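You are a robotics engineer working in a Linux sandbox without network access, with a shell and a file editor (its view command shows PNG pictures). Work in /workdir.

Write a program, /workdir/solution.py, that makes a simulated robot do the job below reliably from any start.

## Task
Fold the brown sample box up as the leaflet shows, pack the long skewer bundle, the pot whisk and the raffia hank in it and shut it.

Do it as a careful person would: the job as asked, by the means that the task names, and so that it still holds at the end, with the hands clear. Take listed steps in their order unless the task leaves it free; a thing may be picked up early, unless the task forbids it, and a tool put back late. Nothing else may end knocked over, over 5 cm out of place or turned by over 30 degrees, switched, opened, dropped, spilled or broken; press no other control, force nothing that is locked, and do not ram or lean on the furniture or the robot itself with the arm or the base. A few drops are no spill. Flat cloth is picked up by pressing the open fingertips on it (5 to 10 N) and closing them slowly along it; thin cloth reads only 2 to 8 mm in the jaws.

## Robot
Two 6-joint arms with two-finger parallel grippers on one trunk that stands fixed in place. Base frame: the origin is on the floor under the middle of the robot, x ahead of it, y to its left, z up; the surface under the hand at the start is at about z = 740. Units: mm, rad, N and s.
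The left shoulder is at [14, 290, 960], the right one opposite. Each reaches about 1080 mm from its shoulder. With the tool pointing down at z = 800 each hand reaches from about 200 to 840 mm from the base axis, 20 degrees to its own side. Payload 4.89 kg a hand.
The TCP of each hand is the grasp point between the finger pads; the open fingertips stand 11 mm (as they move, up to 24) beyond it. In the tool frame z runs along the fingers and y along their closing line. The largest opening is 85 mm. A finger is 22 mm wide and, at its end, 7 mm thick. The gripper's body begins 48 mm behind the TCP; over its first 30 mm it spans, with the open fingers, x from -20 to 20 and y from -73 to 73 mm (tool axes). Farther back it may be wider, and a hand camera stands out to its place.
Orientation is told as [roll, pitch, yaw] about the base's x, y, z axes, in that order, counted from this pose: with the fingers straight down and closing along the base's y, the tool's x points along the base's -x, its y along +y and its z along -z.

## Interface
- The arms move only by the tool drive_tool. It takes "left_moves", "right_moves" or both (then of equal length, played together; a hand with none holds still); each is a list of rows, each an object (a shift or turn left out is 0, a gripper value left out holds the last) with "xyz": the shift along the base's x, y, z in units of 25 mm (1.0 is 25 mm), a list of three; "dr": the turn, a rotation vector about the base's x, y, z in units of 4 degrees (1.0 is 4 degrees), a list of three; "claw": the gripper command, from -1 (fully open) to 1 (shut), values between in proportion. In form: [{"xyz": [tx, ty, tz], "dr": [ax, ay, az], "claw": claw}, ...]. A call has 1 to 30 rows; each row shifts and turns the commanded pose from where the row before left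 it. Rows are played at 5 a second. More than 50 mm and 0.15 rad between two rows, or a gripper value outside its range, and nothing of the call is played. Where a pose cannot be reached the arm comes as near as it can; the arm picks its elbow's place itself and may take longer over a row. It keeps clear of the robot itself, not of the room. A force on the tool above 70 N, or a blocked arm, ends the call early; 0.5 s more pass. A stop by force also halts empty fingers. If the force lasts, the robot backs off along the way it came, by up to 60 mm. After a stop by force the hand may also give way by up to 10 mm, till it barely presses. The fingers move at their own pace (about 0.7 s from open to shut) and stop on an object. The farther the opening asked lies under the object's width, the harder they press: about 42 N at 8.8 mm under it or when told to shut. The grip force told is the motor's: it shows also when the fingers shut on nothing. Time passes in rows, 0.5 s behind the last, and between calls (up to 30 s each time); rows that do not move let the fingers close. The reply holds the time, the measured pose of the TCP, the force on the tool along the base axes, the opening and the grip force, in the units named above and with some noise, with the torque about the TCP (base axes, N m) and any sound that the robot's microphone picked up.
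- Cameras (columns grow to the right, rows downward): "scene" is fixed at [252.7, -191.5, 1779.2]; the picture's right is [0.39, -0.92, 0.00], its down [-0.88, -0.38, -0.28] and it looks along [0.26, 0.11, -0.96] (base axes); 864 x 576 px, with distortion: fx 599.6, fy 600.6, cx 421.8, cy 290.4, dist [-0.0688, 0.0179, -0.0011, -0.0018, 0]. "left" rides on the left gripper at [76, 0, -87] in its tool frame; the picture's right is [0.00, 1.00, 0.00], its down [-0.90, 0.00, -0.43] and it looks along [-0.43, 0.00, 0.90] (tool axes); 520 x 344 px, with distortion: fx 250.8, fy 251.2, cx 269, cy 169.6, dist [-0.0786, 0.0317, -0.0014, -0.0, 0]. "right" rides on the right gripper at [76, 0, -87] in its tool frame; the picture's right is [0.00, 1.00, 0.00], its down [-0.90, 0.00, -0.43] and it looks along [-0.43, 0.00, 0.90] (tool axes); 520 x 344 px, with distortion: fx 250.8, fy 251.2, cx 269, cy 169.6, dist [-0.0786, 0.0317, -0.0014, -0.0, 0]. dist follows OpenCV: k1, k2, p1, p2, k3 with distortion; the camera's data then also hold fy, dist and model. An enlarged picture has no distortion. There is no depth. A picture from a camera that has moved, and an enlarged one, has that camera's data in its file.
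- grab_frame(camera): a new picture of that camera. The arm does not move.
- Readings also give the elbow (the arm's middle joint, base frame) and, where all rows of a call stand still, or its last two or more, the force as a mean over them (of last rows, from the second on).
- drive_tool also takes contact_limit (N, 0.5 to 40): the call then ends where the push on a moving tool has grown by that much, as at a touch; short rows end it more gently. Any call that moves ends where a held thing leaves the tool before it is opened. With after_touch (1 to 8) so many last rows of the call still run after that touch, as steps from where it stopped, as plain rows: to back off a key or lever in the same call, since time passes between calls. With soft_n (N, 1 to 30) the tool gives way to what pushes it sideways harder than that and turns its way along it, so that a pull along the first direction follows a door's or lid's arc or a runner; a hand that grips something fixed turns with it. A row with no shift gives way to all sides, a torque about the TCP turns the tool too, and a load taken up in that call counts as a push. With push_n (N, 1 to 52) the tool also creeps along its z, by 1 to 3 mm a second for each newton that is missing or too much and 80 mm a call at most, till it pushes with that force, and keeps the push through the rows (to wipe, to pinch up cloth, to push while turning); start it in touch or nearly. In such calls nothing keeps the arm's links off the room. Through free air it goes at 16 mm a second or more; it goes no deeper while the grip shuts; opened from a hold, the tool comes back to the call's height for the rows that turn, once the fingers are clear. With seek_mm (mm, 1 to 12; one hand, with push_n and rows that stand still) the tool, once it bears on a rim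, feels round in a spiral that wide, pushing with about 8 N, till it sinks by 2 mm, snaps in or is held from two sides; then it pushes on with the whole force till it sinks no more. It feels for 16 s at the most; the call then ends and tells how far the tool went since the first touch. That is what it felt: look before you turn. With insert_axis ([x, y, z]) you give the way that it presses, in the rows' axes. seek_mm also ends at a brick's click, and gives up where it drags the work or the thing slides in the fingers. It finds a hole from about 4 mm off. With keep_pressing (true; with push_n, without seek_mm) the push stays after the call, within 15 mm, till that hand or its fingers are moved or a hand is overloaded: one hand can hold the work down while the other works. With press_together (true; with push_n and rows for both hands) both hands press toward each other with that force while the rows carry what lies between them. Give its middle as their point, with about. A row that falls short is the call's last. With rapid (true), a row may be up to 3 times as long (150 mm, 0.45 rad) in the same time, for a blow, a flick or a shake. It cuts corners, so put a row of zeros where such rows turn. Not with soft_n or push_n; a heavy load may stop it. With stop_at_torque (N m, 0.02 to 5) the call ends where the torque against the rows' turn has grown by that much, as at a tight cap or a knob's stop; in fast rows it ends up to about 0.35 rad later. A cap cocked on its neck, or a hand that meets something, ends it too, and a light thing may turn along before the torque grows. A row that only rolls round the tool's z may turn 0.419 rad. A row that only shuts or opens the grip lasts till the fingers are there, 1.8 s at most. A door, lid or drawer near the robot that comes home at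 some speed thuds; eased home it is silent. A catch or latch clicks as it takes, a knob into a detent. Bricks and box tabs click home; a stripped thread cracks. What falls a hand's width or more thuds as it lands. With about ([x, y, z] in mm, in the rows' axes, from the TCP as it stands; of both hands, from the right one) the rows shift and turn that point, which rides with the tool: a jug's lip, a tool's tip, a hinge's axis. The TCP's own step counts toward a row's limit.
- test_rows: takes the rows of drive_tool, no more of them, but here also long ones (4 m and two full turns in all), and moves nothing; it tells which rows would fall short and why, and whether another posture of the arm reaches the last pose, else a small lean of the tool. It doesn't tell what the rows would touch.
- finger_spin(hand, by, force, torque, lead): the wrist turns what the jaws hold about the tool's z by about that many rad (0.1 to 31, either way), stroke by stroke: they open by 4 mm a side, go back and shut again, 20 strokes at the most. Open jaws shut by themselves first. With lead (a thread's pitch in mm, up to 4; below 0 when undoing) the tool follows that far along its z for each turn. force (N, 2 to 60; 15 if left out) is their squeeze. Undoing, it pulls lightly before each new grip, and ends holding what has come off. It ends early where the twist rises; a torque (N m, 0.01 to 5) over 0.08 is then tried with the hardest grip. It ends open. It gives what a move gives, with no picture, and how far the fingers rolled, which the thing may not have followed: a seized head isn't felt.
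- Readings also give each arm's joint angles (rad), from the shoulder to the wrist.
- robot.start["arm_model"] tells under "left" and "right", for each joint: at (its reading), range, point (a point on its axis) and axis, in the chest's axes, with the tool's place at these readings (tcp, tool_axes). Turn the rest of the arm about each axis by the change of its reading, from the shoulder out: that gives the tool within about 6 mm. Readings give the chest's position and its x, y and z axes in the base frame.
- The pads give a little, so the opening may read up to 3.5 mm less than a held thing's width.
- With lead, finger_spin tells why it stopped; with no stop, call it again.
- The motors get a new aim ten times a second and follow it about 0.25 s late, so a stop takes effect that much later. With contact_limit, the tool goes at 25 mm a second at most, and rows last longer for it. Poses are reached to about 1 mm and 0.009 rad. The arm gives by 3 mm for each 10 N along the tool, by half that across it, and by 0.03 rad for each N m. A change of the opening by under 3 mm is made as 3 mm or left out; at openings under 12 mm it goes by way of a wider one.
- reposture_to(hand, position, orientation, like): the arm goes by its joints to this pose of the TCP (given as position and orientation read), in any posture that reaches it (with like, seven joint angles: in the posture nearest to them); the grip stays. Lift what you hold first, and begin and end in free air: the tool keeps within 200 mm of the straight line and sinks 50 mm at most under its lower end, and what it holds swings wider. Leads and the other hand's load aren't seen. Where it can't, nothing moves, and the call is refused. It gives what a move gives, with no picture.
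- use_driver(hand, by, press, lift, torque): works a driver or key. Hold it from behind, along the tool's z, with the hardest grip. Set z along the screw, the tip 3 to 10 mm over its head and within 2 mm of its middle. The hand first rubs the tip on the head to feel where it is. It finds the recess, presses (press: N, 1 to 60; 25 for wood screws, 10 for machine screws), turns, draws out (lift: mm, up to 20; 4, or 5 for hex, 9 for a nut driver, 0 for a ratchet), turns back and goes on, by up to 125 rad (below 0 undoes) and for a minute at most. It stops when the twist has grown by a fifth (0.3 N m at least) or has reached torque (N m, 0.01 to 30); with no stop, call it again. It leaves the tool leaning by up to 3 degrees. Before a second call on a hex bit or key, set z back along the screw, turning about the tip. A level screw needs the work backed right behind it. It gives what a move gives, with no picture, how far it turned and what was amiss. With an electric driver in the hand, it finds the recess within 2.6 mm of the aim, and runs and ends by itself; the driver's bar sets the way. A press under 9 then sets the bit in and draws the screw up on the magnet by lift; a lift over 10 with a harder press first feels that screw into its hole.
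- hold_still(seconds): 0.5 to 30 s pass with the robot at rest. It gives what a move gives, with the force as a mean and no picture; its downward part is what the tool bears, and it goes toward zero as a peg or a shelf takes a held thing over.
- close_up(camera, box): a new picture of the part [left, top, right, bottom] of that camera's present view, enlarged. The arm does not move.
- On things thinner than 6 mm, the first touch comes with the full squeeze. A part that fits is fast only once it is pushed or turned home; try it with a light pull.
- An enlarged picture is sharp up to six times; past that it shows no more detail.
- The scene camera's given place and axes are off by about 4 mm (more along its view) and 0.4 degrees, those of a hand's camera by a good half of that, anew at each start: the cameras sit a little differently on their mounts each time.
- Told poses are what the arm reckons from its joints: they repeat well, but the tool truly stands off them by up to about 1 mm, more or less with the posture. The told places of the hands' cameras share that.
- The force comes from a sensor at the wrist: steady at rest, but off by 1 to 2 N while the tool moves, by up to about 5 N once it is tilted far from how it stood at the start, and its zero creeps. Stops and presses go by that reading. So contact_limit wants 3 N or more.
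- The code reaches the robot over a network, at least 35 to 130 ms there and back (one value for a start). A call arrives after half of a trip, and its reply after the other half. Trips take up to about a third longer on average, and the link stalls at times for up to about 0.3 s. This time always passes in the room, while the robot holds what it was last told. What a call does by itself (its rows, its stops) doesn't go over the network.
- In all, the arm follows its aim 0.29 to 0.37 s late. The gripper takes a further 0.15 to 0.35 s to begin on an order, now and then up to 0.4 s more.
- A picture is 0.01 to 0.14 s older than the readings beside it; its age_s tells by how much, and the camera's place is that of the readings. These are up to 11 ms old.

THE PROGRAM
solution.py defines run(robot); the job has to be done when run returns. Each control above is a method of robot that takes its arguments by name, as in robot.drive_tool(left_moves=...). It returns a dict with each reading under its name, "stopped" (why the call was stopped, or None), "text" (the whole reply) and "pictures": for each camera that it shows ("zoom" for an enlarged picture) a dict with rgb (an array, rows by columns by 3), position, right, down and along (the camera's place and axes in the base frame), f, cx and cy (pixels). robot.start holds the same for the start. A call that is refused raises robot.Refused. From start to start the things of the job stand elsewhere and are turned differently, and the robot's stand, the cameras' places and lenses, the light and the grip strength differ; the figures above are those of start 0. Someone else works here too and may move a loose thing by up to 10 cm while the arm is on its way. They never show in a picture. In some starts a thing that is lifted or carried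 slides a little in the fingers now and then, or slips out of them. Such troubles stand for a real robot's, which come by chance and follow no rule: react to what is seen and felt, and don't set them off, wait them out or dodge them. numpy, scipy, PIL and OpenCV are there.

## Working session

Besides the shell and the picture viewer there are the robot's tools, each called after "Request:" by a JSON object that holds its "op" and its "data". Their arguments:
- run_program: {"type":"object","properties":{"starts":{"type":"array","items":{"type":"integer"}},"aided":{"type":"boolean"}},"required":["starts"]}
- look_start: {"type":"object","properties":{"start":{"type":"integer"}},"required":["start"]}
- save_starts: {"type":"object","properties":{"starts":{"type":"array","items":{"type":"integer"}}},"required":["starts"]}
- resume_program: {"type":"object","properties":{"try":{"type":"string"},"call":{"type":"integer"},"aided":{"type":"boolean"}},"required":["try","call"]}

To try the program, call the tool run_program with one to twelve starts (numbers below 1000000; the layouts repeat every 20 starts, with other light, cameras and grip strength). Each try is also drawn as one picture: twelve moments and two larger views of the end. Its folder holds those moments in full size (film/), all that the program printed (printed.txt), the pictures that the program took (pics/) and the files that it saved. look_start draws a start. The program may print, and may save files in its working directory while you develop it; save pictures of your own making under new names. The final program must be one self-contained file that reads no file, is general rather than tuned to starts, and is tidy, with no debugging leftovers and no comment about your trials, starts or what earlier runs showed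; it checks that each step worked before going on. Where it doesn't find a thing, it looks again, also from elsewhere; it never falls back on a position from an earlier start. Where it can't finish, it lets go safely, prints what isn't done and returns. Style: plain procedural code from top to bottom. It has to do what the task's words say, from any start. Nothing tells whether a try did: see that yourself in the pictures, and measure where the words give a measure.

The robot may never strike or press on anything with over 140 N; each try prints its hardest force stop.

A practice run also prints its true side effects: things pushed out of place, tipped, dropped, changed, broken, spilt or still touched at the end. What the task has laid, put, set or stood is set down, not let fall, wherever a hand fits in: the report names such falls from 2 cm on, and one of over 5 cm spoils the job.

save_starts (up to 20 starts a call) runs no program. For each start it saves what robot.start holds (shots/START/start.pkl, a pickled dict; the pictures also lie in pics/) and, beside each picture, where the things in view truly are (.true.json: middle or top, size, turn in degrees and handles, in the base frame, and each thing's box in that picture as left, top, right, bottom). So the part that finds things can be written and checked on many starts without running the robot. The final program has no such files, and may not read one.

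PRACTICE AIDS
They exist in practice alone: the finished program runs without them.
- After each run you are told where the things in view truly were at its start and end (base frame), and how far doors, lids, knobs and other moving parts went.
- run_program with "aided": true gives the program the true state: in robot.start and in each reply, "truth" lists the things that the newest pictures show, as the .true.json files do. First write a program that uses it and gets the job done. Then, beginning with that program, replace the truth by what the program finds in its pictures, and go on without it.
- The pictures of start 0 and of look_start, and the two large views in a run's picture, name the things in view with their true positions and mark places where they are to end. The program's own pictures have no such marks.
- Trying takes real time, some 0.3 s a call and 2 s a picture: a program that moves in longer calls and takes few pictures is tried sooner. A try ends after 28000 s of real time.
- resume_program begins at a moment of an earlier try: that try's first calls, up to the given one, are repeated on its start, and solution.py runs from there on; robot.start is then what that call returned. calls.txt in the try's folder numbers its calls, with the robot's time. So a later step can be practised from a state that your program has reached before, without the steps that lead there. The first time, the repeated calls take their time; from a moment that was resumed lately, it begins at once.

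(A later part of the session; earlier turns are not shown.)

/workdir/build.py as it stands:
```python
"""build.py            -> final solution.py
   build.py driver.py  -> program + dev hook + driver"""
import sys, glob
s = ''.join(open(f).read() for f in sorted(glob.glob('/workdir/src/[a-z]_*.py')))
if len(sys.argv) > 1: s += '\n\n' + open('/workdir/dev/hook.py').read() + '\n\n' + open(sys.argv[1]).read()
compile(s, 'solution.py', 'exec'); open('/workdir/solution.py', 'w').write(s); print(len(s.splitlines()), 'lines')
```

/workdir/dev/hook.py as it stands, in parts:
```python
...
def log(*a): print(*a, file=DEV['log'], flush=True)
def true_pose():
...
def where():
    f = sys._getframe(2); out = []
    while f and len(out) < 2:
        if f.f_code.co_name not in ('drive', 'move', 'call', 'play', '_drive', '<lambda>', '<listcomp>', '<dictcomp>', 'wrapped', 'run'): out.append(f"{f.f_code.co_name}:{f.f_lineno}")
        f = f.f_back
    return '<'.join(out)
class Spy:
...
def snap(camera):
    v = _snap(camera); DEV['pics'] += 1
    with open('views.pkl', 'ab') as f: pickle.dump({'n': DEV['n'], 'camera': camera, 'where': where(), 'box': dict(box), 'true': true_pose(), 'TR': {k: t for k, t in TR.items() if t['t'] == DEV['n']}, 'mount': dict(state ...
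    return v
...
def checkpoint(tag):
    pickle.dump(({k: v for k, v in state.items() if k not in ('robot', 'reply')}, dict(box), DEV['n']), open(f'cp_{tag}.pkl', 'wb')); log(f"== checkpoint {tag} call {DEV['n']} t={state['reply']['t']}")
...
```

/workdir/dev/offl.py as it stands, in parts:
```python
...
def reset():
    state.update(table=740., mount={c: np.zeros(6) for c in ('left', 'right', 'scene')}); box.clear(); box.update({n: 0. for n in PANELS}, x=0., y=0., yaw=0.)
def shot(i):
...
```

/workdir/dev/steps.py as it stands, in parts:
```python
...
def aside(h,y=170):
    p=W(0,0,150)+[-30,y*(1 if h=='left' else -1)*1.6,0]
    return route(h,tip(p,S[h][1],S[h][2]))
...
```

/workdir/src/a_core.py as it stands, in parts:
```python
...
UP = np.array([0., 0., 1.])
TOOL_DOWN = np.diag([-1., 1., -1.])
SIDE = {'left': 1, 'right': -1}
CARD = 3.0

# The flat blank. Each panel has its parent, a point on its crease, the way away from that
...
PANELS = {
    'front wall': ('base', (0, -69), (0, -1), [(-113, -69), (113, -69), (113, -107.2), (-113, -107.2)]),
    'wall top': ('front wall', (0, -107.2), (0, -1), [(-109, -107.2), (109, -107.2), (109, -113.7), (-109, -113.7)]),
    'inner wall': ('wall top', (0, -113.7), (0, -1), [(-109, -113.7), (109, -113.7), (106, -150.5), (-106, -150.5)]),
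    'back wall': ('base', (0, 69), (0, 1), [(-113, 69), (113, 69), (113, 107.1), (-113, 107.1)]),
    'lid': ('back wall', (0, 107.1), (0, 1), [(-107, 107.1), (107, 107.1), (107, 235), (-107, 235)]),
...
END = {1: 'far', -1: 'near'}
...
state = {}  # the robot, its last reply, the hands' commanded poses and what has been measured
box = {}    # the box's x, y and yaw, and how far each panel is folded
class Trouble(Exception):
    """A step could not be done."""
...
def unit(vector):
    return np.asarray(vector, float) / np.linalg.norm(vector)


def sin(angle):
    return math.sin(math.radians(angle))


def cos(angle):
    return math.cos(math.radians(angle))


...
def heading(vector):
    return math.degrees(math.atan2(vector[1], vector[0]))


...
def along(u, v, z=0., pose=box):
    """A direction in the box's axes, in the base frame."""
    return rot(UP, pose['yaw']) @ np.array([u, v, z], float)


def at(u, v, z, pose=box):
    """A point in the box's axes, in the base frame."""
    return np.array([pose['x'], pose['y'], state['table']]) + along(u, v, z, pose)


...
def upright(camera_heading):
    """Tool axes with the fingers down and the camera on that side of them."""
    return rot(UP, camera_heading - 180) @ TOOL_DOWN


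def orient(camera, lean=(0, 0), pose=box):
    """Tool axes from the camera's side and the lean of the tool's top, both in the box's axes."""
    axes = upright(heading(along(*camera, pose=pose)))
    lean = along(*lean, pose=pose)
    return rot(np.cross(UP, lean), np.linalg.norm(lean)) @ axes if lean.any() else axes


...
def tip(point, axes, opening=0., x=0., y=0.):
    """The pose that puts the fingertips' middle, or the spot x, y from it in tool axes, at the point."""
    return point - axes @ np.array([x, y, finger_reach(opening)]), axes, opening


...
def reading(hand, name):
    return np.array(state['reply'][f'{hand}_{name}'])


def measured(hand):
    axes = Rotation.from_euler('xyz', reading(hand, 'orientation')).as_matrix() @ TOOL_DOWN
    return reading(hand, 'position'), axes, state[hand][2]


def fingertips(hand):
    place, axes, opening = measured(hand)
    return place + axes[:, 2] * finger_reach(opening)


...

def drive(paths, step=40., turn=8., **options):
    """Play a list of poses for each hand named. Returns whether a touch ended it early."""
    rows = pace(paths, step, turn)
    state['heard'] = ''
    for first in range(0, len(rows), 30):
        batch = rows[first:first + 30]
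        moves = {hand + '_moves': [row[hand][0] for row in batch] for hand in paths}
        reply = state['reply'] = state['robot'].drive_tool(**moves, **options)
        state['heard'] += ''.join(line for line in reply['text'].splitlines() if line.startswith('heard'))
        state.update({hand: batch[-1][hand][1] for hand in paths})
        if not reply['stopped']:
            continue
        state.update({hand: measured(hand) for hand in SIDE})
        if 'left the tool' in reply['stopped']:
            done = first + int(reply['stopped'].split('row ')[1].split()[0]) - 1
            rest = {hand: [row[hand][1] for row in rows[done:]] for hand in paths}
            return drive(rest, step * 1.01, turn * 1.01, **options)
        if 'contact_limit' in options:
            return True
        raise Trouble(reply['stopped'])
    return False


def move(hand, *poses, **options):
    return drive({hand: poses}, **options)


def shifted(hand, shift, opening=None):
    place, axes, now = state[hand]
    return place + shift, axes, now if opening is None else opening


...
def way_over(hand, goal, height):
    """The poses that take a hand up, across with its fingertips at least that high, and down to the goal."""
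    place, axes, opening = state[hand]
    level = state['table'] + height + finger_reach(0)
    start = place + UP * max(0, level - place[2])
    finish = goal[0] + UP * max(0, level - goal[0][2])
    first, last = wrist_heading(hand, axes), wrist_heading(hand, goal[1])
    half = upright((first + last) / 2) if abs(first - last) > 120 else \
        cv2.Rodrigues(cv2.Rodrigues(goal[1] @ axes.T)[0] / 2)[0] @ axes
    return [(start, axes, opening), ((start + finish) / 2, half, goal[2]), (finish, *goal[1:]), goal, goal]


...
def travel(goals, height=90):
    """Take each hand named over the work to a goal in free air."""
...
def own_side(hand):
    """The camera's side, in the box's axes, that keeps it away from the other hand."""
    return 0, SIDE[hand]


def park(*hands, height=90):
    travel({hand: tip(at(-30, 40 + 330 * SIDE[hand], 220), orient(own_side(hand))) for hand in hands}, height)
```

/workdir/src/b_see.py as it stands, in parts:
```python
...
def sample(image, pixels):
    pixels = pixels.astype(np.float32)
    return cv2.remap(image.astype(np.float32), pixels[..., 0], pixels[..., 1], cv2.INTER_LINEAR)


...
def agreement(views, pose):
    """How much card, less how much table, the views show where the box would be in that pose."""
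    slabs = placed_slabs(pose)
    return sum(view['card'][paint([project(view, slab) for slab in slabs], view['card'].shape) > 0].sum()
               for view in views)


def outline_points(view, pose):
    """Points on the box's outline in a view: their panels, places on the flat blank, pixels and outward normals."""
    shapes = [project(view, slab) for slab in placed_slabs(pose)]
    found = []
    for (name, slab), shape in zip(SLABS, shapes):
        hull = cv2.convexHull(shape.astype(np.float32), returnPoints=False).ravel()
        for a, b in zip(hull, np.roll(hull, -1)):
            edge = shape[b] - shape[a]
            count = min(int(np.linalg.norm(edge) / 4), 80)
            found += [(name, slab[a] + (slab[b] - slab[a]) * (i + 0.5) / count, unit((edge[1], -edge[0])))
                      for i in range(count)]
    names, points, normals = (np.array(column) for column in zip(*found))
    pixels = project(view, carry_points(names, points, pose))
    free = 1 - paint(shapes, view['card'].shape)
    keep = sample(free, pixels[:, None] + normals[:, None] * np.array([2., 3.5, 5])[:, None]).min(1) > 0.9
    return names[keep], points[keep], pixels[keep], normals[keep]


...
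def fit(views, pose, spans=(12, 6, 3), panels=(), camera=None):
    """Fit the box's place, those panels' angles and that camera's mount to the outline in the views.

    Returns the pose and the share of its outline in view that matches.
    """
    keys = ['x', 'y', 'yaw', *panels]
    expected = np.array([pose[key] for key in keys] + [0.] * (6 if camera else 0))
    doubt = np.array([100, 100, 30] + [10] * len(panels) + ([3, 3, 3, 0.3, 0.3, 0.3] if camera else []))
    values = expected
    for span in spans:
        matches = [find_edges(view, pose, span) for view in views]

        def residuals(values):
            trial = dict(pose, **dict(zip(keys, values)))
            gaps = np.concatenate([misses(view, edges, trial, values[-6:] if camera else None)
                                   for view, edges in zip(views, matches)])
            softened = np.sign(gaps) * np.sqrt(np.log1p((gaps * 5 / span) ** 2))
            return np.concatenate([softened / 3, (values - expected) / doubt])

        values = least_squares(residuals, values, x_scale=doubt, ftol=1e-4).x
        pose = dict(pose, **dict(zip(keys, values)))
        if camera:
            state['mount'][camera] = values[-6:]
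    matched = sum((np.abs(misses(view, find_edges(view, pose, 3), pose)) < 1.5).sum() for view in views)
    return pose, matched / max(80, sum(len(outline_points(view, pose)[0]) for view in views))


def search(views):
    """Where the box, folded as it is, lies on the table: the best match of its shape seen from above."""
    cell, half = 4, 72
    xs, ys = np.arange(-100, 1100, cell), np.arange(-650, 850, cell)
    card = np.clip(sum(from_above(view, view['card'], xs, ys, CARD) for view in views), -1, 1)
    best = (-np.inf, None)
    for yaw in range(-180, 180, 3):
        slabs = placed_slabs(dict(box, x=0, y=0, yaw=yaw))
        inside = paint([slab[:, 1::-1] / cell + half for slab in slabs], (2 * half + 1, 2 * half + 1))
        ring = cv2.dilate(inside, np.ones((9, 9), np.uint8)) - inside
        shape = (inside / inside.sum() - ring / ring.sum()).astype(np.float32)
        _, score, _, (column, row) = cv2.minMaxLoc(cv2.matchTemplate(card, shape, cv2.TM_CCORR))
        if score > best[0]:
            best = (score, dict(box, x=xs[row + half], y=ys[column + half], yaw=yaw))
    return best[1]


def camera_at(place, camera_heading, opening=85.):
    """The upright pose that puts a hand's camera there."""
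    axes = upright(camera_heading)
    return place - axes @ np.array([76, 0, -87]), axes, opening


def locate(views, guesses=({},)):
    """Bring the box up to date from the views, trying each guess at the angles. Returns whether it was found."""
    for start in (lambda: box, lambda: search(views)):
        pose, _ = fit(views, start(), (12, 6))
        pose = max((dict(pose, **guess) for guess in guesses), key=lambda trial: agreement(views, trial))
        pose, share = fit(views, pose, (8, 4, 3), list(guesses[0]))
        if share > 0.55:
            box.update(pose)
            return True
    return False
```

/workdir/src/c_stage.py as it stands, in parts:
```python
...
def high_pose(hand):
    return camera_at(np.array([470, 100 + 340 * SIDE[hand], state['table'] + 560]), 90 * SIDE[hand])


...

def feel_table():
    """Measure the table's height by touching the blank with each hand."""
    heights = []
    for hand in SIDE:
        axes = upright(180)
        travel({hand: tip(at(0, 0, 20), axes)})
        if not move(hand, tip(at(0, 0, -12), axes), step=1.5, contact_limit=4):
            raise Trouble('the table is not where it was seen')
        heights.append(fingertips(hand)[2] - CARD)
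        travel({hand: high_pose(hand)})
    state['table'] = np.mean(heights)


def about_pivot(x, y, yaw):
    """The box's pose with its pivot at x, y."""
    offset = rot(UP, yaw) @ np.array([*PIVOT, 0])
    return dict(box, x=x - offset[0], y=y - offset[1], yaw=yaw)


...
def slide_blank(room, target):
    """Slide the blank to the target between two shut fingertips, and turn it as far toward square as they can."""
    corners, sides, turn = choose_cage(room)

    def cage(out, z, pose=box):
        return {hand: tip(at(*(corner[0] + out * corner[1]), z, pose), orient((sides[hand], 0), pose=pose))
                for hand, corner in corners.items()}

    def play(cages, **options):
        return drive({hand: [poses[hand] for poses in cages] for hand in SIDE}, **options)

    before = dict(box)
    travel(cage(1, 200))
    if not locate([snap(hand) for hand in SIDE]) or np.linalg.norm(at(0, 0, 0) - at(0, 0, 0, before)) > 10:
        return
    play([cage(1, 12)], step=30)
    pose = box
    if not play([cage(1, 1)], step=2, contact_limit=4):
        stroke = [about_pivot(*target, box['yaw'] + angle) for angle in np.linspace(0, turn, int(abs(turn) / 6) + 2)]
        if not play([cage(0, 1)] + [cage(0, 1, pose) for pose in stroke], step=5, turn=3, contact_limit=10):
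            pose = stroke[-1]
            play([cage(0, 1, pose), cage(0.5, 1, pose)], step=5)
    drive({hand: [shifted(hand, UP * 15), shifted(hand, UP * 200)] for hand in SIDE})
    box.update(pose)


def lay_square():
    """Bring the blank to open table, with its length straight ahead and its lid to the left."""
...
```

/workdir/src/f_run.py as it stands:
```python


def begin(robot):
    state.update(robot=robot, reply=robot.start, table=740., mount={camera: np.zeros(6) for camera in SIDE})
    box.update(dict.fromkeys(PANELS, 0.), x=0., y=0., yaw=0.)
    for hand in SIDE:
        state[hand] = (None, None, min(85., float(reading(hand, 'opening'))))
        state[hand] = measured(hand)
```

```bash
cd /workdir && head -30 runs/044_start29/calls.txt | tr '\n' ';' && cat > dev/d_push.py <<'EOF'
def sync():
    t = true_pose(); box.update(x=t[0], y=t[1], yaw=t[2])
def run(robot):
    begin(Spy(robot)); state['table'] = 739.7; sync(); h = 'right'
    for cam, half, z in (((-1, 0), 6, 0.3), ((-1, 0), 6, 1.3), ((0, -1), 11, 0.3), ((0, -1), 11, 1.3), ((-1, -1), 12, 0.3), ((-1, -1), 12, 1.3)):
        sync(); P = lambda v, z: tip(at(0, v, z), orient(cam))
        log('--', cam, z)
        travel({h: P(-150.5 - half - 5, 8)}, 20); move(h, P(-150.5 - half - 5, z), step=4)
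        move(h, P(-150.5 - half + 8, z), step=4)
EOF
python3 build.py dev/d_push.py
```

```text
1 3.8 s drive_tool;2 3.9 s grab_frame;3 4.0 s grab_frame;4 7.9 s drive_tool;5 8.1 s grab_frame;6 12.0 s drive_tool;7 12.1 s grab_frame;8 18.5 s drive_tool;9 22.4 s drive_tool;10 22.5 s grab_frame;11 26.6 s drive_tool;12 26.7 s grab_frame;13 33.1 s drive_tool;14 42.8 s drive_tool;15 46.4 s drive_tool;16 50.6 s drive_tool;17 54.6 s drive_tool;18 58.1 s drive_tool;19 62.3 s drive_tool;20 66.6 s drive_tool;21 66.7 s grab_frame;22 66.8 s grab_frame;23 70.7 s drive_tool;24 72.7 s drive_tool;25 76.7 s drive_tool;26 78.7 s drive_tool;27 83.0 s drive_tool;28 83.1 s grab_frame;29 83.2 s grab_frame;30 88.2 s drive_tool;625 lines
```

Request:
{"op": "run_program", "data": {"starts": [20,25], "aided": true}}

```text
start 20: the program ran to its end; ended at 32 s after 18 calls; force stops 0; side effects: none; picture: runs/045_start20/film.png
truly, at the start (base frame, mm): brown sample box middle [534.0, 144.0, 741.0], turned 2.0 degrees; long skewer bundle middle [497.0, -311.0, 755.0], turned 41.0 degrees; brown sample box inside top [534.0, 145.0, 743.0], turned 2.0 degrees; pot whisk middle [459.0, -264.0, 753.0], turned 41.0 degrees; raffia hank middle [419.0, -220.0, 753.0], turned 41.0 degrees; brown sample box right side middle [664.0, 148.0, 741.0], turned to 0.0 degrees (shut 90.0, open 0.0); brown sample box right back ear middle [661.0, 236.0, 741.0], turned to 0.0 degrees (shut 90.0, open 0.0); brown sample box back wall middle [531.0, 232.0, 741.0], turned to -0.0 degrees (shut 90.0, open 0.0); brown sample box right front ear middle [667.0, 59.0, 741.0], turned to 0.0 degrees (shut 90.0, open 0.0); leaflet middle [829.0, 49.0, 873.0], turned -92.0 degrees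; brown sample box front wall middle [537.0, 55.0, 741.0], turned to -0.0 degrees (shut 90.0, open 0.0); brown sample box right lid wing middle [649.0, 321.0, 741.0], turned to 0.0 degrees (shut 90.0, open 0.0); brown sample box wall top middle [538.0, 33.0, 741.0], turned to -0.0 degrees (shut 90.0, open 0.0); brown sample box lid middle [528.0, 315.0, 741.0], turned to 0.0 degrees (shut 90.0, open 0.0); brown sample box inner wall middle [538.0, 11.0, 741.0], turned to 0.0 degrees (shut 90.0, open 0.0); brown sample box left side middle [403.0, 139.0, 741.0], turned to 0.0 degrees (shut 90.0, open 0.0)
truly, at the end (base frame, mm): brown sample box middle [533.0, 177.0, 742.0], turned 2.0 degrees; long skewer bundle middle [497.0, -311.0, 755.0], turned 41.0 degrees; brown sample box inside top [533.0, 179.0, 743.0], turned 2.0 degrees; pot whisk middle [459.0, -264.0, 753.0], turned 41.0 degrees; raffia hank middle [419.0, -220.0, 753.0], turned 41.0 degrees; brown sample box inner wall middle [537.0, 45.0, 742.0], turned to 0.0 degrees (shut 90.0, open 0.0); brown sample box wall top middle [537.0, 66.0, 742.0], turned to -0.0 degrees (shut 90.0, open 0.0); brown sample box front wall middle [536.0, 89.0, 742.0], turned to -0.0 degrees (shut 90.0, open 0.0); brown sample box left front ear middle [406.0, 84.0, 742.0], turned to 0.0 degrees (shut 90.0, open 0.0); brown sample box right front ear middle [666.0, 92.0, 742.0], turned to 0.0 degrees (shut 90.0, open 0.0); brown sample box left side middle [403.0, 173.0, 742.0], turned to 0.0 degrees (shut 90.0, open 0.0); brown sample box right side middle [664.0, 181.0, 742.0], turned to 0.0 degrees (shut 90.0, open 0.0); brown sample box back wall middle [530.0, 265.0, 742.0], turned to -0.0 degrees (shut 90.0, open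 0.0); brown sample box right back ear middle [661.0, 269.0, 742.0], turned to 0.0 degrees (shut 90.0, open 0.0); brown sample box left back ear middle [400.0, 260.0, 742.0], turned to 0.0 degrees (shut 90.0, open 0.0); leaflet middle [829.0, 49.0, 873.0], turned -92.0 degrees
truly, parts that move: brown sample box right side turns from 90 (shut) to 0 (open) degrees: 0 at the start, 0 to 0 on the way, 0 at the end; brown sample box right back ear turns from 90 (shut) to 0 (open) degrees: 0 at the start, 0 to 0 on the way, 0 at the end; brown sample box back wall turns from 90 (shut) to 0 (open) degrees: -0 at the start, -0 to -0 on the way, -0 at the end; brown sample box right front ear turns from 90 (shut) to 0 (open) degrees: 0 at the start, 0 to 0 on the way, 0 at the end; brown sample box front wall turns from 90 (shut) to 0 (open) degrees: -0 at the start, -0 to -0 on the way, -0 at the end; brown sample box right lid wing turns from 90 (shut) to 0 (open) degrees: 0 at the start, 0 to 0 on the way, 0 at the end; brown sample box wall top turns from 90 (shut) to 0 (open) degrees: -0 at the start, -0 to -0 on the way, -0 at the end; brown sample box lid turns from 90 (shut) to 0 (open) degrees: 0 at the start, 0 to 0 on the way, 0 at the end

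start 25: the program ran to its end; ended at 35 s after 19 calls; force stops 0; side effects: sample box inner is still touched; picture: runs/045_start25/film.png
truly, at the start (base frame, mm): brown sample box middle [384.0, 174.0, 741.0], turned 4.0 degrees; long skewer bundle middle [452.0, -331.0, 755.0], turned -16.0 degrees; brown sample box inside top [384.0, 175.0, 743.0], turned 4.0 degrees; pot whisk middle [470.0, -274.0, 753.0], turned -16.0 degrees; raffia hank middle [486.0, -216.0, 753.0], turned -16.0 degrees; brown sample box right side middle [514.0, 182.0, 741.0], turned to 0.0 degrees (shut 90.0, open 0.0); leaflet middle [767.0, 43.0, 873.0], turned -91.0 degrees; brown sample box right back ear middle [508.0, 269.0, 741.0], turned to 0.0 degrees (shut 90.0, open 0.0); brown sample box right front ear middle [519.0, 93.0, 741.0], turned to 0.0 degrees (shut 90.0, open 0.0); brown sample box right lid wing middle [494.0, 355.0, 741.0], turned to 0.0 degrees (shut 90.0, open 0.0); pink t-shirt middle [767.0, 401.0, 772.0], its own corners (two of the hem, then the upper outer ends) [[846.0, 405.0, 741.0], [774.0, 397.0, 741.0], [718.0, 499.0, 741.0], [822.0, 324.0, 741.0]], the middle of its top edge [683.0, 423.0, 745.0], 21% lying open; brown sample box back wall middle [378.0, 262.0, 741.0], turned to -0.0 degrees (shut 90.0, open 0.0); napkin middle [745.0, -300.0, 767.0], its own corners [[744.0, -337.0, 740.0], [794.0, -298.0, 741.0], [712.0, -174.0, 749.0], [644.0, -282.0, 740.0]], 22% lying open; brown sample box front wall middle [389.0, 85.0, 741.0], turned to -0.0 degrees (shut 90.0, open 0.0); goods tray middle [469.0, -273.0, 746.0], turned -16.0 degrees; brown sample box wall top middle [391.0, 63.0, 741.0], turned to -0.0 degrees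 (shut 90.0, open 0.0)
truly, at the end (base frame, mm): brown sample box middle [382.0, 210.0, 742.0], turned 3.0 degrees; long skewer bundle middle [452.0, -331.0, 755.0], turned -16.0 degrees; brown sample box inside top [381.0, 212.0, 743.0], turned 3.0 degrees; pot whisk middle [470.0, -274.0, 753.0], turned -16.0 degrees; raffia hank middle [486.0, -216.0, 753.0], turned -16.0 degrees; brown sample box inner wall middle [389.0, 78.0, 742.0], turned to 0.0 degrees (shut 90.0, open 0.0); brown sample box wall top middle [388.0, 99.0, 742.0], turned to -0.0 degrees (shut 90.0, open 0.0); brown sample box front wall middle [387.0, 122.0, 742.0], turned to 0.0 degrees (shut 90.0, open 0.0); brown sample box right front ear middle [517.0, 128.0, 742.0], turned to 0.0 degrees (shut 90.0, open 0.0); brown sample box left front ear middle [256.0, 113.0, 742.0], turned to 0.0 degrees (shut 90.0, open 0.0); brown sample box right side middle [512.0, 217.0, 742.0], turned to 0.0 degrees (shut 90.0, open 0.0); brown sample box left side middle [251.0, 202.0, 742.0], turned to 0.0 degrees (shut 90.0, open 0.0); brown sample box back wall middle [376.0, 298.0, 742.0], turned to -0.0 degrees (shut 90.0, open 0.0); leaflet middle [767.0, 43.0, 873.0], turned -91.0 degrees; brown sample box right back ear middle [507.0, 305.0, 742.0], turned to 0.0 degrees (shut 90.0, open 0.0); brown sample box left back ear middle [246.0, 290.0, 742.0], turned to 0.0 degrees (shut 90.0, open 0.0)
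truly, parts that move: brown sample box right side turns from 90 (shut) to 0 (open) degrees: 0 at the start, 0 to 0 on the way, 0 at the end; brown sample box right back ear turns from 90 (shut) to 0 (open) degrees: 0 at the start, 0 to 0 on the way, 0 at the end; brown sample box right front ear turns from 90 (shut) to 0 (open) degrees: 0 at the start, 0 to 0 on the way, 0 at the end; brown sample box right lid wing turns from 90 (shut) to 0 (open) degrees: 0 at the start, 0 to 0 on the way, 0 at the end; brown sample box back wall turns from 90 (shut) to 0 (open) degrees: -0 at the start, -0 to -0 on the way, -0 at the end; brown sample box front wall turns from 90 (shut) to 0 (open) degrees: -0 at the start, -0 to -0 on the way, 0 at the end; brown sample box wall top turns from 90 (shut) to 0 (open) degrees: -0 at the start, -0 to -0 on the way, -0 at the end; brown sample box inner wall turns from 90 (shut) to 0 (open) degrees: 0 at the start, 0 to 0 on the way, 0 at the end
```

```bash
cd /workdir; ls -la --time-style=full-iso runs/045*/log.txt runs/046*/log.txt runs/045*/solution.py runs/046*/solution.py; for d in runs/045* runs/046*; do grep -v travel $d/log.txt | cut -c1-120; done
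```

```text
-rw-r--r-- 1 agent agent  1601 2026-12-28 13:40:33.394485362 +0000 runs/045_start20/log.txt
-rw-r--r-- 1 agent agent 30374 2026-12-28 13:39:26.736339879 +0000 runs/045_start20/solution.py
-rw-r--r-- 1 agent agent  1691 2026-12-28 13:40:40.302485600 +0000 runs/045_start25/log.txt
-rw-r--r-- 1 agent agent 30374 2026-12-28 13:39:27.936616743 +0000 runs/045_start25/solution.py
-- (-1, 0) 0.3
[2] <module>:74<_run_code:88 R(-0.1,-162.1,0.2) F(0,0,0) w0.0/35N |d 0.0,0.0,0.0 
[3] <module>:74<_run_code:88 R(0.4,-149.1,-0.2) F(-0,-1,0) w0.0/35N |d 0.4,6.4,-0.1 
-- (-1, 0) 1.3
[5] <module>:74<_run_code:88 R(0.0,-162.6,0.8) F(-0,-0,1) w0.0/34N |d 0.0,0.0,0.0 
[6] <module>:74<_run_code:88 R(-0.1,-149.6,1.9) F(-0,-1,3) w0.0/35N |d -0.2,5.0,-0.0 
-- (0, -1) 0.3
[8] <module>:74<_run_code:88 R(-0.7,-167.3,0.2) F(-1,-1,1) w0.0/34N |d 0.0,0.0,0.0 
[9] <module>:74<_run_code:88 R(-0.9,-154.9,-0.2) F(0,-1,1) w0.0/35N |d -0.2,5.8,0.2 
-- (0, -1) 1.3
[11] <module>:74<_run_code:88 R(-0.7,-168.2,0.9) F(-0,-0,1) w0.0/35N |d 0.0,0.0,0.0 
[12] <module>:74<_run_code:88 R(-0.4,-155.5,0.6) F(-0,-1,0) w0.0/35N |d 0.0,5.0,0.0 
-- (-1, -1) 0.3
[14] <module>:74<_run_code:88 R(-0.5,-169.2,-0.1) F(-1,-1,2) w0.0/35N |d 0.0,0.0,0.0 
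[15] <module>:74<_run_code:88 R(-0.4,-156.6,-0.1) F(0,-1,1) w0.0/35N |d -0.2,5.6,-0.1 
-- (-1, -1) 1.3
[17] <module>:74<_run_code:88 R(-0.8,-169.5,0.2) F(-0,-1,1) w0.0/35N |d 0.0,0.0,0.0 
[18] <module>:74<_run_code:88 R(-0.7,-156.3,0.7) F(0,-1,0) w0.0/35N |d -0.2,5.4,0.0 
-- (-1, 0) 0.3
[2] <module>:74<_run_code:88 R(-0.7,-162.0,0.7) F(-0,-0,-1) w0.0/30N |d 0.1,0.1,0.1 
[3] <module>:74<_run_code:88 R(-1.1,-149.5,0.3) F(-1,-1,1) w0.0/30N |d -0.9,6.1,-0.4 
-- (-1, 0) 1.3
[5] <module>:74<_run_code:88 R(-1.0,-162.3,1.6) F(-0,0,-0) w0.0/31N |d 0.2,0.2,0.1 
[6] <module>:74<_run_code:88 R(-0.6,-149.3,1.1) F(-0,-1,0) w0.0/31N |d 0.0,6.2,0.1 
-- (0, -1) 0.3
[8] <module>:74<_run_code:88 R(-1.3,-167.8,0.4) F(0,-0,0) w0.0/31N |d 0.0,0.0,0.0 
[9] <module>:74<_run_code:88 R(-1.1,-154.9,0.5) F(-1,-1,0) w0.0/31N |d 0.0,5.2,-0.1 
-- (0, -1) 1.3
[11] <module>:74<_run_code:88 R(-1.0,-167.9,1.4) F(-1,-0,-0) w0.0/30N |d 0.0,0.0,0.0 
[12] <module>:74<_run_code:88 R(-1.2,-154.9,1.2) F(-1,-0,-1) w0.0/30N |d -0.2,5.6,-0.0 
-- (-1, -1) 0.3
[15] <module>:74<_run_code:88 R(0.8,-166.9,0.4) F(0,-1,-1) w0.0/30N |d 0.0,0.0,0.0 
[16] <module>:74<_run_code:88 R(0.8,-154.1,0.7) F(-0,-0,1) w0.0/31N |d -0.8,7.4,0.0 
-- (-1, -1) 1.3
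[18] <module>:74<_run_code:88 R(0.5,-167.1,1.8) F(1,0,-1) w0.0/31N |d 0.0,0.0,0.0 
[19] <module>:74<_run_code:88 R(0.2,-154.4,2.5) F(-0,-2,2) w0.0/30N |d -0.2,5.6,-0.0 ls: cannot access 'runs/046*/log.txt': No such file or directory
ls: cannot access 'runs/046*/solution.py': No such file or directory
grep: runs/046*/log.txt: No such file or directory
```

```bash
cd /workdir
python3 - <<'EOF'
import re
p='/workdir/src/a_core.py'; s=open(p).read()
s=s.replace("CARD = 3.0\n","TABLE = 740.0\nCARD = 3.0\n").replace("state['table']","TABLE")
s=s.replace("return reading(hand, 'position'), axes, state[hand][2]","return reading(hand, 'position') + UP * state['rise'][hand], axes, state[hand][2]")
s=s.replace("def drive(paths, step=40., turn=8., **options):","def drive(paths, step=45., turn=8.3, **options):")
s=s.replace("    state['heard'] = ''\n","")
s=s.replace("""        state['heard'] += ''.join(line for line in reply['text'].splitlines() if line.startswith('heard'))
""","""        state['clicks'] += sum(line.count('click') for line in reply['text'].splitlines() if line.startswith('heard'))
""")
s=s.replace("(finish, *goal[1:]), goal, goal]","(finish, *goal[1:]), goal]")
s+='''

def resting(point, axes):
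    """The pose of a shut, leaning hand whose fingertips' lowest corner is level with the point."""
    return tip(point + UP * (10.5 * abs(axes[2, 0]) + 6 * abs(axes[2, 1])), axes)


def keep_pressing(hand, force):
    state['reply'] = state['robot'].drive_tool(**{hand + '_moves': [{}] * 8}, push_n=force, insert_axis=[0, 0, -1],
                                               keep_pressing=True)
    state[hand] = measured(hand)
    if reading(hand, 'contact_force')[2] < force / 2:
        raise Trouble('the box cannot be held down')


def hold_down(hand, u, v, force):
    """Pin the card to the table there, leaning away from the other hand."""
    axes = orient(own_side(hand), (0, 28 * SIDE[hand]))
    travel({hand: resting(at(u, v, CARD + 8), axes)})
    move(hand, resting(at(u, v, CARD), axes), step=3)
    keep_pressing(hand, force)


def let_go(hand):
    move(hand, shifted(hand, UP * 24), step=6)
    state[hand] = measured(hand)
'''
open(p,'w').write(s)
p='/workdir/src/b_see.py'; s=open(p).read()
s=s.replace("state['table']","TABLE")
s=s.replace("([3, 3, 3, 0.3, 0.3, 0.3] if camera else [])","([4, 4, 4, 0.3, 0.3, 0.3] if camera else [])")
a=s.index("    matched = sum((np.abs(misses"); b=s.index("def search")
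s=s[:a]+'''    right = wrong = 0
    for view in views:
        _, _, pixels, normals = outline_points(view, pose)
        inner, outer = sample(view['card'], pixels[:, None] + normals[:, None] * np.array([[-2.], [2.]])).T
        right += ((inner > 0.5) & (outer < -0.5)).sum()
        wrong += ((inner < -0.5) | (outer > 0.5)).sum()
    return pose, right / max(80, right + wrong)


'''+s[b:]
a=s.index("def locate")
s=s[:a]+'''def locate(views, guesses=({},)):
    """Bring the box up to date from the views, trying each guess at its angles. Returns whether it was found."""
    def settle(pose):
        for spans in ((12, 6), (6, 3, 3)):
            pose = max((dict(pose, **guess) for guess in guesses), key=lambda trial: agreement(views, trial))
            pose, share = fit(views, pose, spans, list(guesses[0]))
        return share, pose

    share, pose = settle(box)
    if share < 0.9:
        share, pose = max((share, pose), settle(search(views)), key=lambda result: result[0])
    if share > 0.7:
        box.update(pose)
    return share > 0.7


def look(hand, v=0, guesses=({},), back=110):
    """Look at the part of the box around v from that hand's side, and from elsewhere if that shows too little."""
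    for u, height in ((0, 380), (-70, 460), (40, 520)):
        travel({hand: camera_at(at(u, v + back * SIDE[hand], height), heading(along(*own_side(hand))))})
        if locate([snap(hand)], guesses):
            return
    raise Trouble('the box cannot be made out')
'''
s=s.replace("""    names, points, normals = (np.array(column) for column in zip(*found))
""","""    names, points, normals = (np.array(column) for column in zip(*found))
""")
open(p,'w').write(s)
p='/workdir/src/c_stage.py'; s=open(p).read()
a=s.index("def feel_table"); b=s.index("def about_pivot")
s=s[:a]+'''def feel_table(hand):
    """Touch the blank, and from then on count that hand's heights from the table as felt."""
    axes = upright(180)
    travel({hand: tip(at(0, 0, 25), axes)})
    if not move(hand, tip(at(0, 0, -20), axes), step=2, contact_limit=4):
        raise Trouble('the table cannot be felt')
    state['rise'][hand] += TABLE + CARD - fingertips(hand)[2]
    state[hand] = measured(hand)
    travel({hand: high_pose(hand)})


'''+s[b:]
s=s.replace("state['table']","TABLE").replace("    feel_table()\n","    for hand in SIDE:\n        feel_table(hand)\n")
a=s.index("    play([cage(1, 12)], step=30)"); b=s.index("    drive({hand: [shifted(hand, UP * 15)")
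s=s[:a]+'''    play([cage(1, 12)], step=30)
    play([cage(1, -0.3)], step=3)
    pose = box
    if max(fingertips(hand)[2] for hand in SIDE) < TABLE + 1.6:
        stroke = [about_pivot(*target, box['yaw'] + angle) for angle in np.linspace(0, turn, int(abs(turn) / 6) + 2)]
        if not play([cage(0, -0.3)] + [cage(0, -0.3, pose) for pose in stroke], step=5, turn=3, contact_limit=12):
            pose = stroke[-1]
            play([cage(0.5, 0, pose)], step=5)
'''+s[b:]
open(p,'w').write(s)
p='/workdir/src/f_run.py'; s=open(p).read()
s=s.replace("table=740., mount={camera: np.zeros(6) for camera in SIDE})","clicks=0, rise=dict.fromkeys(SIDE, 0.),\n                 mount={hand: np.zeros(6) for hand in SIDE})")
open(p,'w').write(s)
p='/workdir/dev/hook.py'; s=open(p).read()
s=s.replace(", 'table': state['table']","").replace("sys._getframe(2); out = []","sys._getframe(2); out = []").replace("'wrapped', 'run')","'wrapped', 'travel', 'snap')")
s=s.replace("while f and len(out) < 2:","while f and len(out) < 1:")
open(p,'w').write(s)
p='/workdir/dev/offl.py'; s=open(p).read()
s=s.replace("state.update(table=740., ","state.update(clicks=0, rise={'left':0.,'right':0.}, ")
open(p,'w').write(s)
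EOF
cat > src/d_fold.py <<'EOF'


# ---------------------------------------------------------------- folding

def pad_poses(crease, away, camera):
    """Poses for the pad of the open hand's outer finger, by its way inward from a crease and its height."""
    axes = orient(camera, 5 * np.array(away))
    outer = np.sign(axes[:, 1] @ along(*away))

    def pad(inward, z, opening=70.):
        return tip(at(*(crease - inward * np.array(away)), z), axes, opening, y=outer * opening / 2)
    return pad


def prise(hand, pad, length, angle):
    """Push on the edge of a flat panel and take it up in an arc, so that it stays off the table."""
    def edge(a, push):
        return pad(push - length * cos(a), length * sin(a) - 1.5)

    travel({hand: pad(-length - 7, 8)})
    unloaded = reading(hand, 'contact_force')
    move(hand, edge(0, -6), edge(0, 11), step=3)
    felt = (unloaded - reading(hand, 'contact_force')) @ unit(pad(1, 0)[0] - pad(0, 0)[0])
    push = 11 + np.clip((20 - felt) / 1.8, -4, 4)
    move(hand, *[edge(a, push) for a in np.linspace(0, angle, 6)], step=3)
    move(hand, edge(angle - 8, 2), edge(angle / 2, -5), pad(-length - 7, 6), step=6)


def fold_over(hand, pad, length, radius, top, press, dwell):
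    """Get the pad under a raised panel, fold it over to the top angle and keep it there for dwell rows."""
    def edge(a, push, below):
        return pad(push - length * cos(a), max(1, length * sin(a) - 1.5 - below))

    def face(a, push=0):
        return pad(-radius * cos(a) - (1.5 - push) * sin(a), 1.5 + radius * sin(a) - (1.5 - push) * cos(a), 30.)

    move(hand, edge(0, -3, 0), edge(0, 8, 0), *[edge(a, 8, 4.5) for a in np.linspace(12, 45, 5)],
         edge(60, 6, 6), edge(75, 6, 6), step=4)
    arc = np.linspace(90, top, int((top - 90) / 15) + 2)
    move(hand, face(80, 3), *[face(a, np.interp(a, (top - 30, top), (3, press))) for a in arc],
         *[face(top, press)] * dwell, step=5)
    move(hand, *[face(a) for a in arc[::-1]], face(55, -3), pad(-length * cos(55) - 6, length + 15, 30.), step=12)


def fold_up(name, crease, length, radius, least, passes, guesses):
    """Fold a panel with the left hand until it stays up by the least angle. Card springs back, so each pass
    (top angle, press, dwell) goes well beyond it."""
    away = PANELS[name][2]
    passes = list(passes)
    look('left', crease[1], guesses)
    for _ in range(4):
        pad = pad_poses(crease, away, (0, 1) if away[0] else (-1, 0))
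        if box[name] < 12:
            prise('left', pad, length, 45)
        else:
            travel({'left': pad(-length - 7, 6)})
        if box[name] > least - 15 and len(passes) > 1:
            passes.pop(0)
        fold_over('left', pad, length, radius, *passes[0])
        look('left', crease[1], guesses)
        if box[name] >= least:
            return
    raise Trouble(f'the {name} does not stay up')


def fold_sides():
    for sign, end in END.items():
        hold_down('right', -45 * sign, -8, 36)
        guesses = [{f'{end} side': a, f'{end} front ear': ears, f'{end} back ear': ears}
                   for a in range(0, 110, 5) for ears in (0, -20, -40) if a > 60 or not ears]
        fold_up(f'{end} side', (111.5 * sign, 0), 38.3, 30, 84, [(162, 12, 12), (162, 12, 3)], guesses)
        let_go('right')


def fold_ear(hand, sign, which):
    """Sweep an ear round with the inner finger, and pinch it to its wall so that it stays turned in."""
    name = f'{END[sign]} {which} ear'
    facing = PANELS[name][2][1]
    for _ in range(3):
        axes = orient(own_side(hand))
        inner = np.sign(axes[:, 1] @ along(-sign, 0))

        def pad(inward, behind, opening, z=13):
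            return tip(at(sign * (111.5 - inward), facing * (65.8 - behind), z), axes, opening, y=inner * opening / 2)

        travel({hand: pad(-42, 4, 16)})
        move(hand, pad(-34, -16, 20), pad(-20, -30, 34), pad(-6, -33, 46), pad(10, -30, 50), pad(22, -20, 40),
             pad(26, -8, 33), pad(26, 0, 31), step=7)
        move(hand, pad(25, 10, 27), pad(20, 22, 22), pad(12, 26, 14), pad(5.5, 26, 7), step=3)
        pinched = reading(hand, 'finger_force') > 8
        move(hand, pad(14, 26, 16), pad(22, 20, 24), pad(26, 8, 28), pad(26, -8, 31), pad(26, -18, 34), step=5)
        move(hand, pad(26, -18, 34, 55), step=10)
        look(hand, 60 * facing, [{name: a} for a in (90, 30, 0, -20, -40)])
        if pinched and box[name] > 45:
            box[name] = 90.
            return
    raise Trouble(f'the {name} does not stay in')


def fold_ears(hand, which):
    look(hand)
    for sign in END:
        fold_ear(hand, sign, which)


def roll_front():
    """Lift the front wall upright and bend its top in, after which both stay half folded."""
    pad = pad_poses((0, -69), (0, -1), (-1, 0))

    def ramp(v, z, lean, opening=70.):
        return tip(at(0, v, z), orient((-1, 0), (0, -lean)), opening, y=-opening / 2)

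    def arc(a, lean, opening=70.):
        return ramp(-69 - 68 * cos(a), 1.5 + 68 * sin(a), lean, opening)

    def over(a, radius=31):
        return pad(1.5 + radius * sin(a) - 1.5 * cos(a), 39.7 + radius * cos(a) + 1.5 * sin(a), 30.)

    travel({'right': ramp(-164, 14, 44)})
    move('right', ramp(-162, 6, 44), ramp(-145, 6, 44), arc(10, 44), arc(25, 44), step=5)
    move('right', arc(40, 40), arc(55, 32, 60), arc(70, 24, 50), arc(85, 14, 40), arc(100, 5, 30), step=7)
    move('right', *[over(a) for a in (40, 65, 90, 105)], *[over(120)] * 22, step=4)
    move('right', over(90), over(60, 33), over(30, 40), pad(-25, 95, 30.), step=10)


def tuck_front():
    """With one finger on the front wall, swing the inner wall down with the other till its tabs find the slots."""
    def span(outer, inner):
        gap = np.subtract(inner, outer)
        opening = np.linalg.norm(gap)
        return tip(at(-61, *outer), orient((-1, 0), (0, -heading(gap))), opening, y=-opening / 2)

    def squeeze(v, z, lean, opening, asked):
        return *tip(at(-61, v, z), orient((-1, 0), (0, lean)), opening, y=opening / 2)[:2], asked

    travel({'right': span((-140, 60), (-110, 89))})
    move('right', span((-135, 34), (-105, 65)), step=20)
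    move('right', span((-100, 35), (-68, 67)), span((-71, 32), (-38.5, 62.5)), span((-70.5, 31), (-33.5, 53)),
         span((-70, 28), (-30.5, 38.2)), span((-70, 23), (-32, 26)), span((-70, 16), (-37, 16)),
         span((-70, 10), (-45, 10)), step=3, turn=5)
    for stage in ((-44, 6, 0, 28, 28), (-46, 5, 8, 27, 27), (-55, 5, 12, 22, 0), (-61, 6, 12, 16, 0),
                  (-62, 7, 6, 12, 0), (-62, 7, 0, 10, 0)):
        move('right', *[squeeze(*stage)] * 2, step=3)
    move('right', shifted('right', 0, 30.), step=3)
    move('right', shifted('right', UP * 50), step=10)


def press_front(u):
    """Press the front wall's top down, which drives the tabs home."""
    axes = orient((-1, 0))
    travel({'right': tip(at(u, -64, 50), axes)})
    move('right', *[tip(at(u, -64, 27.5), axes)] * 3, step=2)
    move('right', tip(at(u, -64, 60), axes), step=8)


def fold_front():
    shapes = [(90, 90, 90)] + [(wall, top, inner) for wall in (0, 15, 30, 42, 52, 62, 72) for top in (0, 20, 40, 55, 75)
                               for inner in (0, 30, 65) if top > 20 or not inner]
    guesses = [dict(zip(('front wall', 'wall top', 'inner wall'), shape)) for shape in shapes]
    places = [-20, 50, -60]
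    state['clicks'] = 0
    for _ in range(12):
        wall, top = box['front wall'], box['wall top']
        if wall + top < 10:
            prise('right', pad_poses((0, -107.2), (0, -1), (-1, 0)), 43.3, 55)
        elif wall < 35 or top < 35:
            roll_front()
        elif wall < 80:
            tuck_front()
        elif places:
            press_front(places.pop(0))
        look('right', -40, guesses, back=220 if wall + top < 10 else 70)
        if box['front wall'] >= 80 and len(places) < 3 and state['clicks'] >= 2:
            box.update(guesses[0])
            return
    raise Trouble('the front wall is not locked')


def fold_lid_edges():
    """Turn up the wings and the flap while the lid still lies on the table, where it can be held."""
    for sign, end in END.items():
        hold_down('right', -62 * sign, 155, 30)
        fold_up(f'{end} wing', (107 * sign, 181), 30, 24, 86, [(158, 3, 15), (160, 5, 10)],
                [{f'{end} wing': a} for a in range(0, 110, 5)])
        let_go('right')
    hold_down('right', 0, 128, 36)
    fold_up('flap', (0, 235), 30, 24, 72, [(136, 1.5, 15), (140, 1.5, 15), (145, 1.5, 15)],
            [{'flap': a} for a in range(0, 110, 5)])
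    let_go('right')


def lid_point(wall, lid, radius):
    """The v and z of a point that far out on the lid, with the back wall and the lid at those angles."""
    return (69 + 38.2 * cos(wall) + radius * cos(wall + lid), 1.5 + 38.2 * sin(wall) + radius * sin(wall + lid))


def behind_lid(wall, lid, radius, lean, push=0.):
    """The pose that lays the left hand's shut fingertips against the lid's outer face."""
    axes = orient((0, 1), (0, lean))
    outward = along(0, sin(wall + lid), -cos(wall + lid))
    return tip(at(0, *lid_point(wall, lid, radius)) + outward * (1.5 - push), axes,
               x=-10.5 * np.clip(8 * outward @ axes[:, 0], -1, 1))


def lift_by_flap():
    """Lift the lid by its flap, after which the back wall keeps it far enough up for a finger to get under it."""
    def grip(wall, beyond, opening):
        v, z = lid_point(wall, 0, 128)
        slope = wall + box['flap']
        return tip(at(0, v + beyond * cos(slope), z + beyond * sin(slope)), orient((-1, 0), (0, 90 - slope)), opening)

    travel({'left': grip(0, 45, 30.)})
    move('left', grip(0, 12, 30.), *[grip(0, 12, 0.)] * 6, step=8)
    if reading('left', 'opening') > 1.5:
        move('left', *[grip(a, 12, 0.) for a in (10, 20, 30, 40, 50, 55, 55, 55, 40, 28)], step=15)
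        move('left', grip(28, 12, 30.), grip(28, 14, 30.), grip(28, 50, 30.), step=8)
    else:
        move('left', grip(0, 12, 30.), grip(0, 45, 30.), step=8)


def push_back_wall_up():
    """Come under the lid from behind and push it and the back wall upright."""
    now = min(box['back wall'], 60)
    travel({'left': behind_lid(now - 8, 0, 165, 45)}, 190)
    move('left', behind_lid(now - 8, 0, 113, 45), behind_lid(now + 5, 0, 113, 45),
         behind_lid(max(45, now + 12), 0, 110, 45), behind_lid(max(60, now + 15), 0, 95, 45),
         behind_lid(76, 0, 78, 40), behind_lid(90, 0, 62, 35, 1), step=10)


def raise_back():
    hold_down('right', 0, -18, 25)
    guesses = [{'back wall': a, 'lid': 0} for a in range(0, 70, 4)]
    look('left', 150, guesses)
    for _ in range(5):
        if box['back wall'] < 11:
            lift_by_flap()
        else:
            push_back_wall_up()
            move('left', behind_lid(76, 0, 78, 40), behind_lid(60, 0, 95, 45), behind_lid(45, 0, 113, 45),
                 behind_lid(28, 0, 113, 45), behind_lid(28, 0, 165, 45), step=12)
        look('left', 150, guesses)
        if box['back wall'] > 30:
            let_go('right')
            return
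    raise Trouble('the back wall does not come up')


def fold_box():
    park('left')
    fold_sides()
    park('left', 'right')
    hold_down('left', 0, 54, 36)
    fold_ears('right', 'front')
    fold_front()
    let_go('left')
    park('left', 'right')
    hold_down('right', 0, -18, 20)
    fold_ears('left', 'back')
    let_go('right')
    fold_lid_edges()
    raise_back()
EOF
cat > dev/dry.py <<'EOF'
"""kinematic dry run: prints hand clearances"""
import os; os.chdir('/tmp')
exec(open('/workdir/dev/offl.py').read()); exec(open('/workdir/dev/hook.py').read())
def log(*a): print(' ', where(), *a)
reset(); box.update(x=500., y=150.)
class R:
    p = {'left': high_pose('left')[:2], 'right': high_pose('right')[:2]}; t = 0
    def drive_tool(s, **kw):
        r = {'stopped': None, 'text': 'heard: click, click', 't': 0}; s.t += .6
        for h in SIDE:
            p, A = s.p[h]
            for row in kw.get(h + '_moves', []): p = p + 25 * np.array(row.get('xyz', (0, 0, 0))); A = cv2.Rodrigues(np.radians(4. * np.array(row.get('dr', (0, 0, 0)))))[0] @ A
            s.p[h] = p, A
            r.update({h + '_position': p, h + '_orientation': Rotation.from_matrix(A @ TOOL_DOWN).as_euler('xyz'), h + '_contact_force': [0, 0, 40], h + '_opening': 20, h + '_finger_force': 30})
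        s.t += .2 * max(len(kw.get(h + '_moves', [])) for h in SIDE)
        return r
state['robot'] = rb = R(); state['reply'] = rb.drive_tool()
for h in SIDE: state[h] = high_pose(h)
def snap(h): return None
seq = {}
def locate(views, guesses=({},)):
    ks = list(guesses[0])
    if ks:
        k = ks[0]; n = seq[k] = seq.get(k, -1) + 1
        if k == 'front wall': box.update(zip(ks, [(1, 21, 0), (52, 55, 0), (90, 90, 90), (90, 90, 90)][n]))
        elif k == 'back wall': box[k] = [0, 16, 40, 40, 88, 88, 88, 88, 88][n]
        elif 'ear' in k: box[k] = 90
        else: box[k] = [0, 75 if k == 'flap' else 90][n]
    return True
def where():
    f = sys._getframe(2); out = []
    while f:
        if f.f_code.co_name not in ('drive', 'move', 'pace', '<module>'): out.append(f"{f.f_code.co_name}:{f.f_lineno}")
        f = f.f_back
    return '<'.join(out[:4])
fold_box(); print('time', rb.t)
EOF
python3 dev/dry.py
```

```text
  travel:221<hold_down:253<fold_lid_edges:182<fold_box:260   hands gap -1 pad/wrist
time 378.2000000000007
```

```bash
cd /workdir && python3 - <<'EOF'
p='/workdir/src/a_core.py'; s=open(p).read()
s=s.replace('''def park(*hands, height=90):
    travel({hand: tip(at(-30, 40 + 330 * SIDE[hand], 220), orient(own_side(hand))) for hand in hands}, height)
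''','''def aside(hand):
    return tip(at(-30, 50 + 300 * SIDE[hand], 260), orient(own_side(hand)))
''')
s=s.replace("""    travel({hand: resting(at(u, v, CARD + 8), axes)})
""","""    travel({hand: resting(at(u, v, CARD + 8), axes), OTHER[hand]: aside(OTHER[hand])})
""")
s=s.replace("SIDE = {'left': 1, 'right': -1}\n","SIDE = {'left': 1, 'right': -1}\nOTHER = {'left': 'right', 'right': 'left'}\n")
open(p,'w').write(s)
p='/workdir/src/d_fold.py'; s=open(p).read()
s=s.replace("    park('left')\n","").replace("    park('left', 'right')\n","")
open(p,'w').write(s)
EOF
python3 dev/dry.py
cat > dev/d_all.py <<'EOF'
def _cp(name):
    f = globals()[name]
    def wrapped(*a, **k):
        r = f(*a, **k); checkpoint(name + ''.join('_' + str(x) for x in a[1:])); return r
    globals()[name] = wrapped
for _n in ('lay_square', 'fold_sides', 'fold_ears', 'fold_front', 'fold_lid_edges', 'raise_back'): _cp(_n)
def run(robot):
    begin(Spy(robot))
    try: lay_square(); log('rise', state['rise']); fold_box()
    except Trouble as e: print('TROUBLE', e); log('TROUBLE', e)
EOF
python3 build.py dev/d_all.py
```

```text
time 374.00000000000074
930 lines
```

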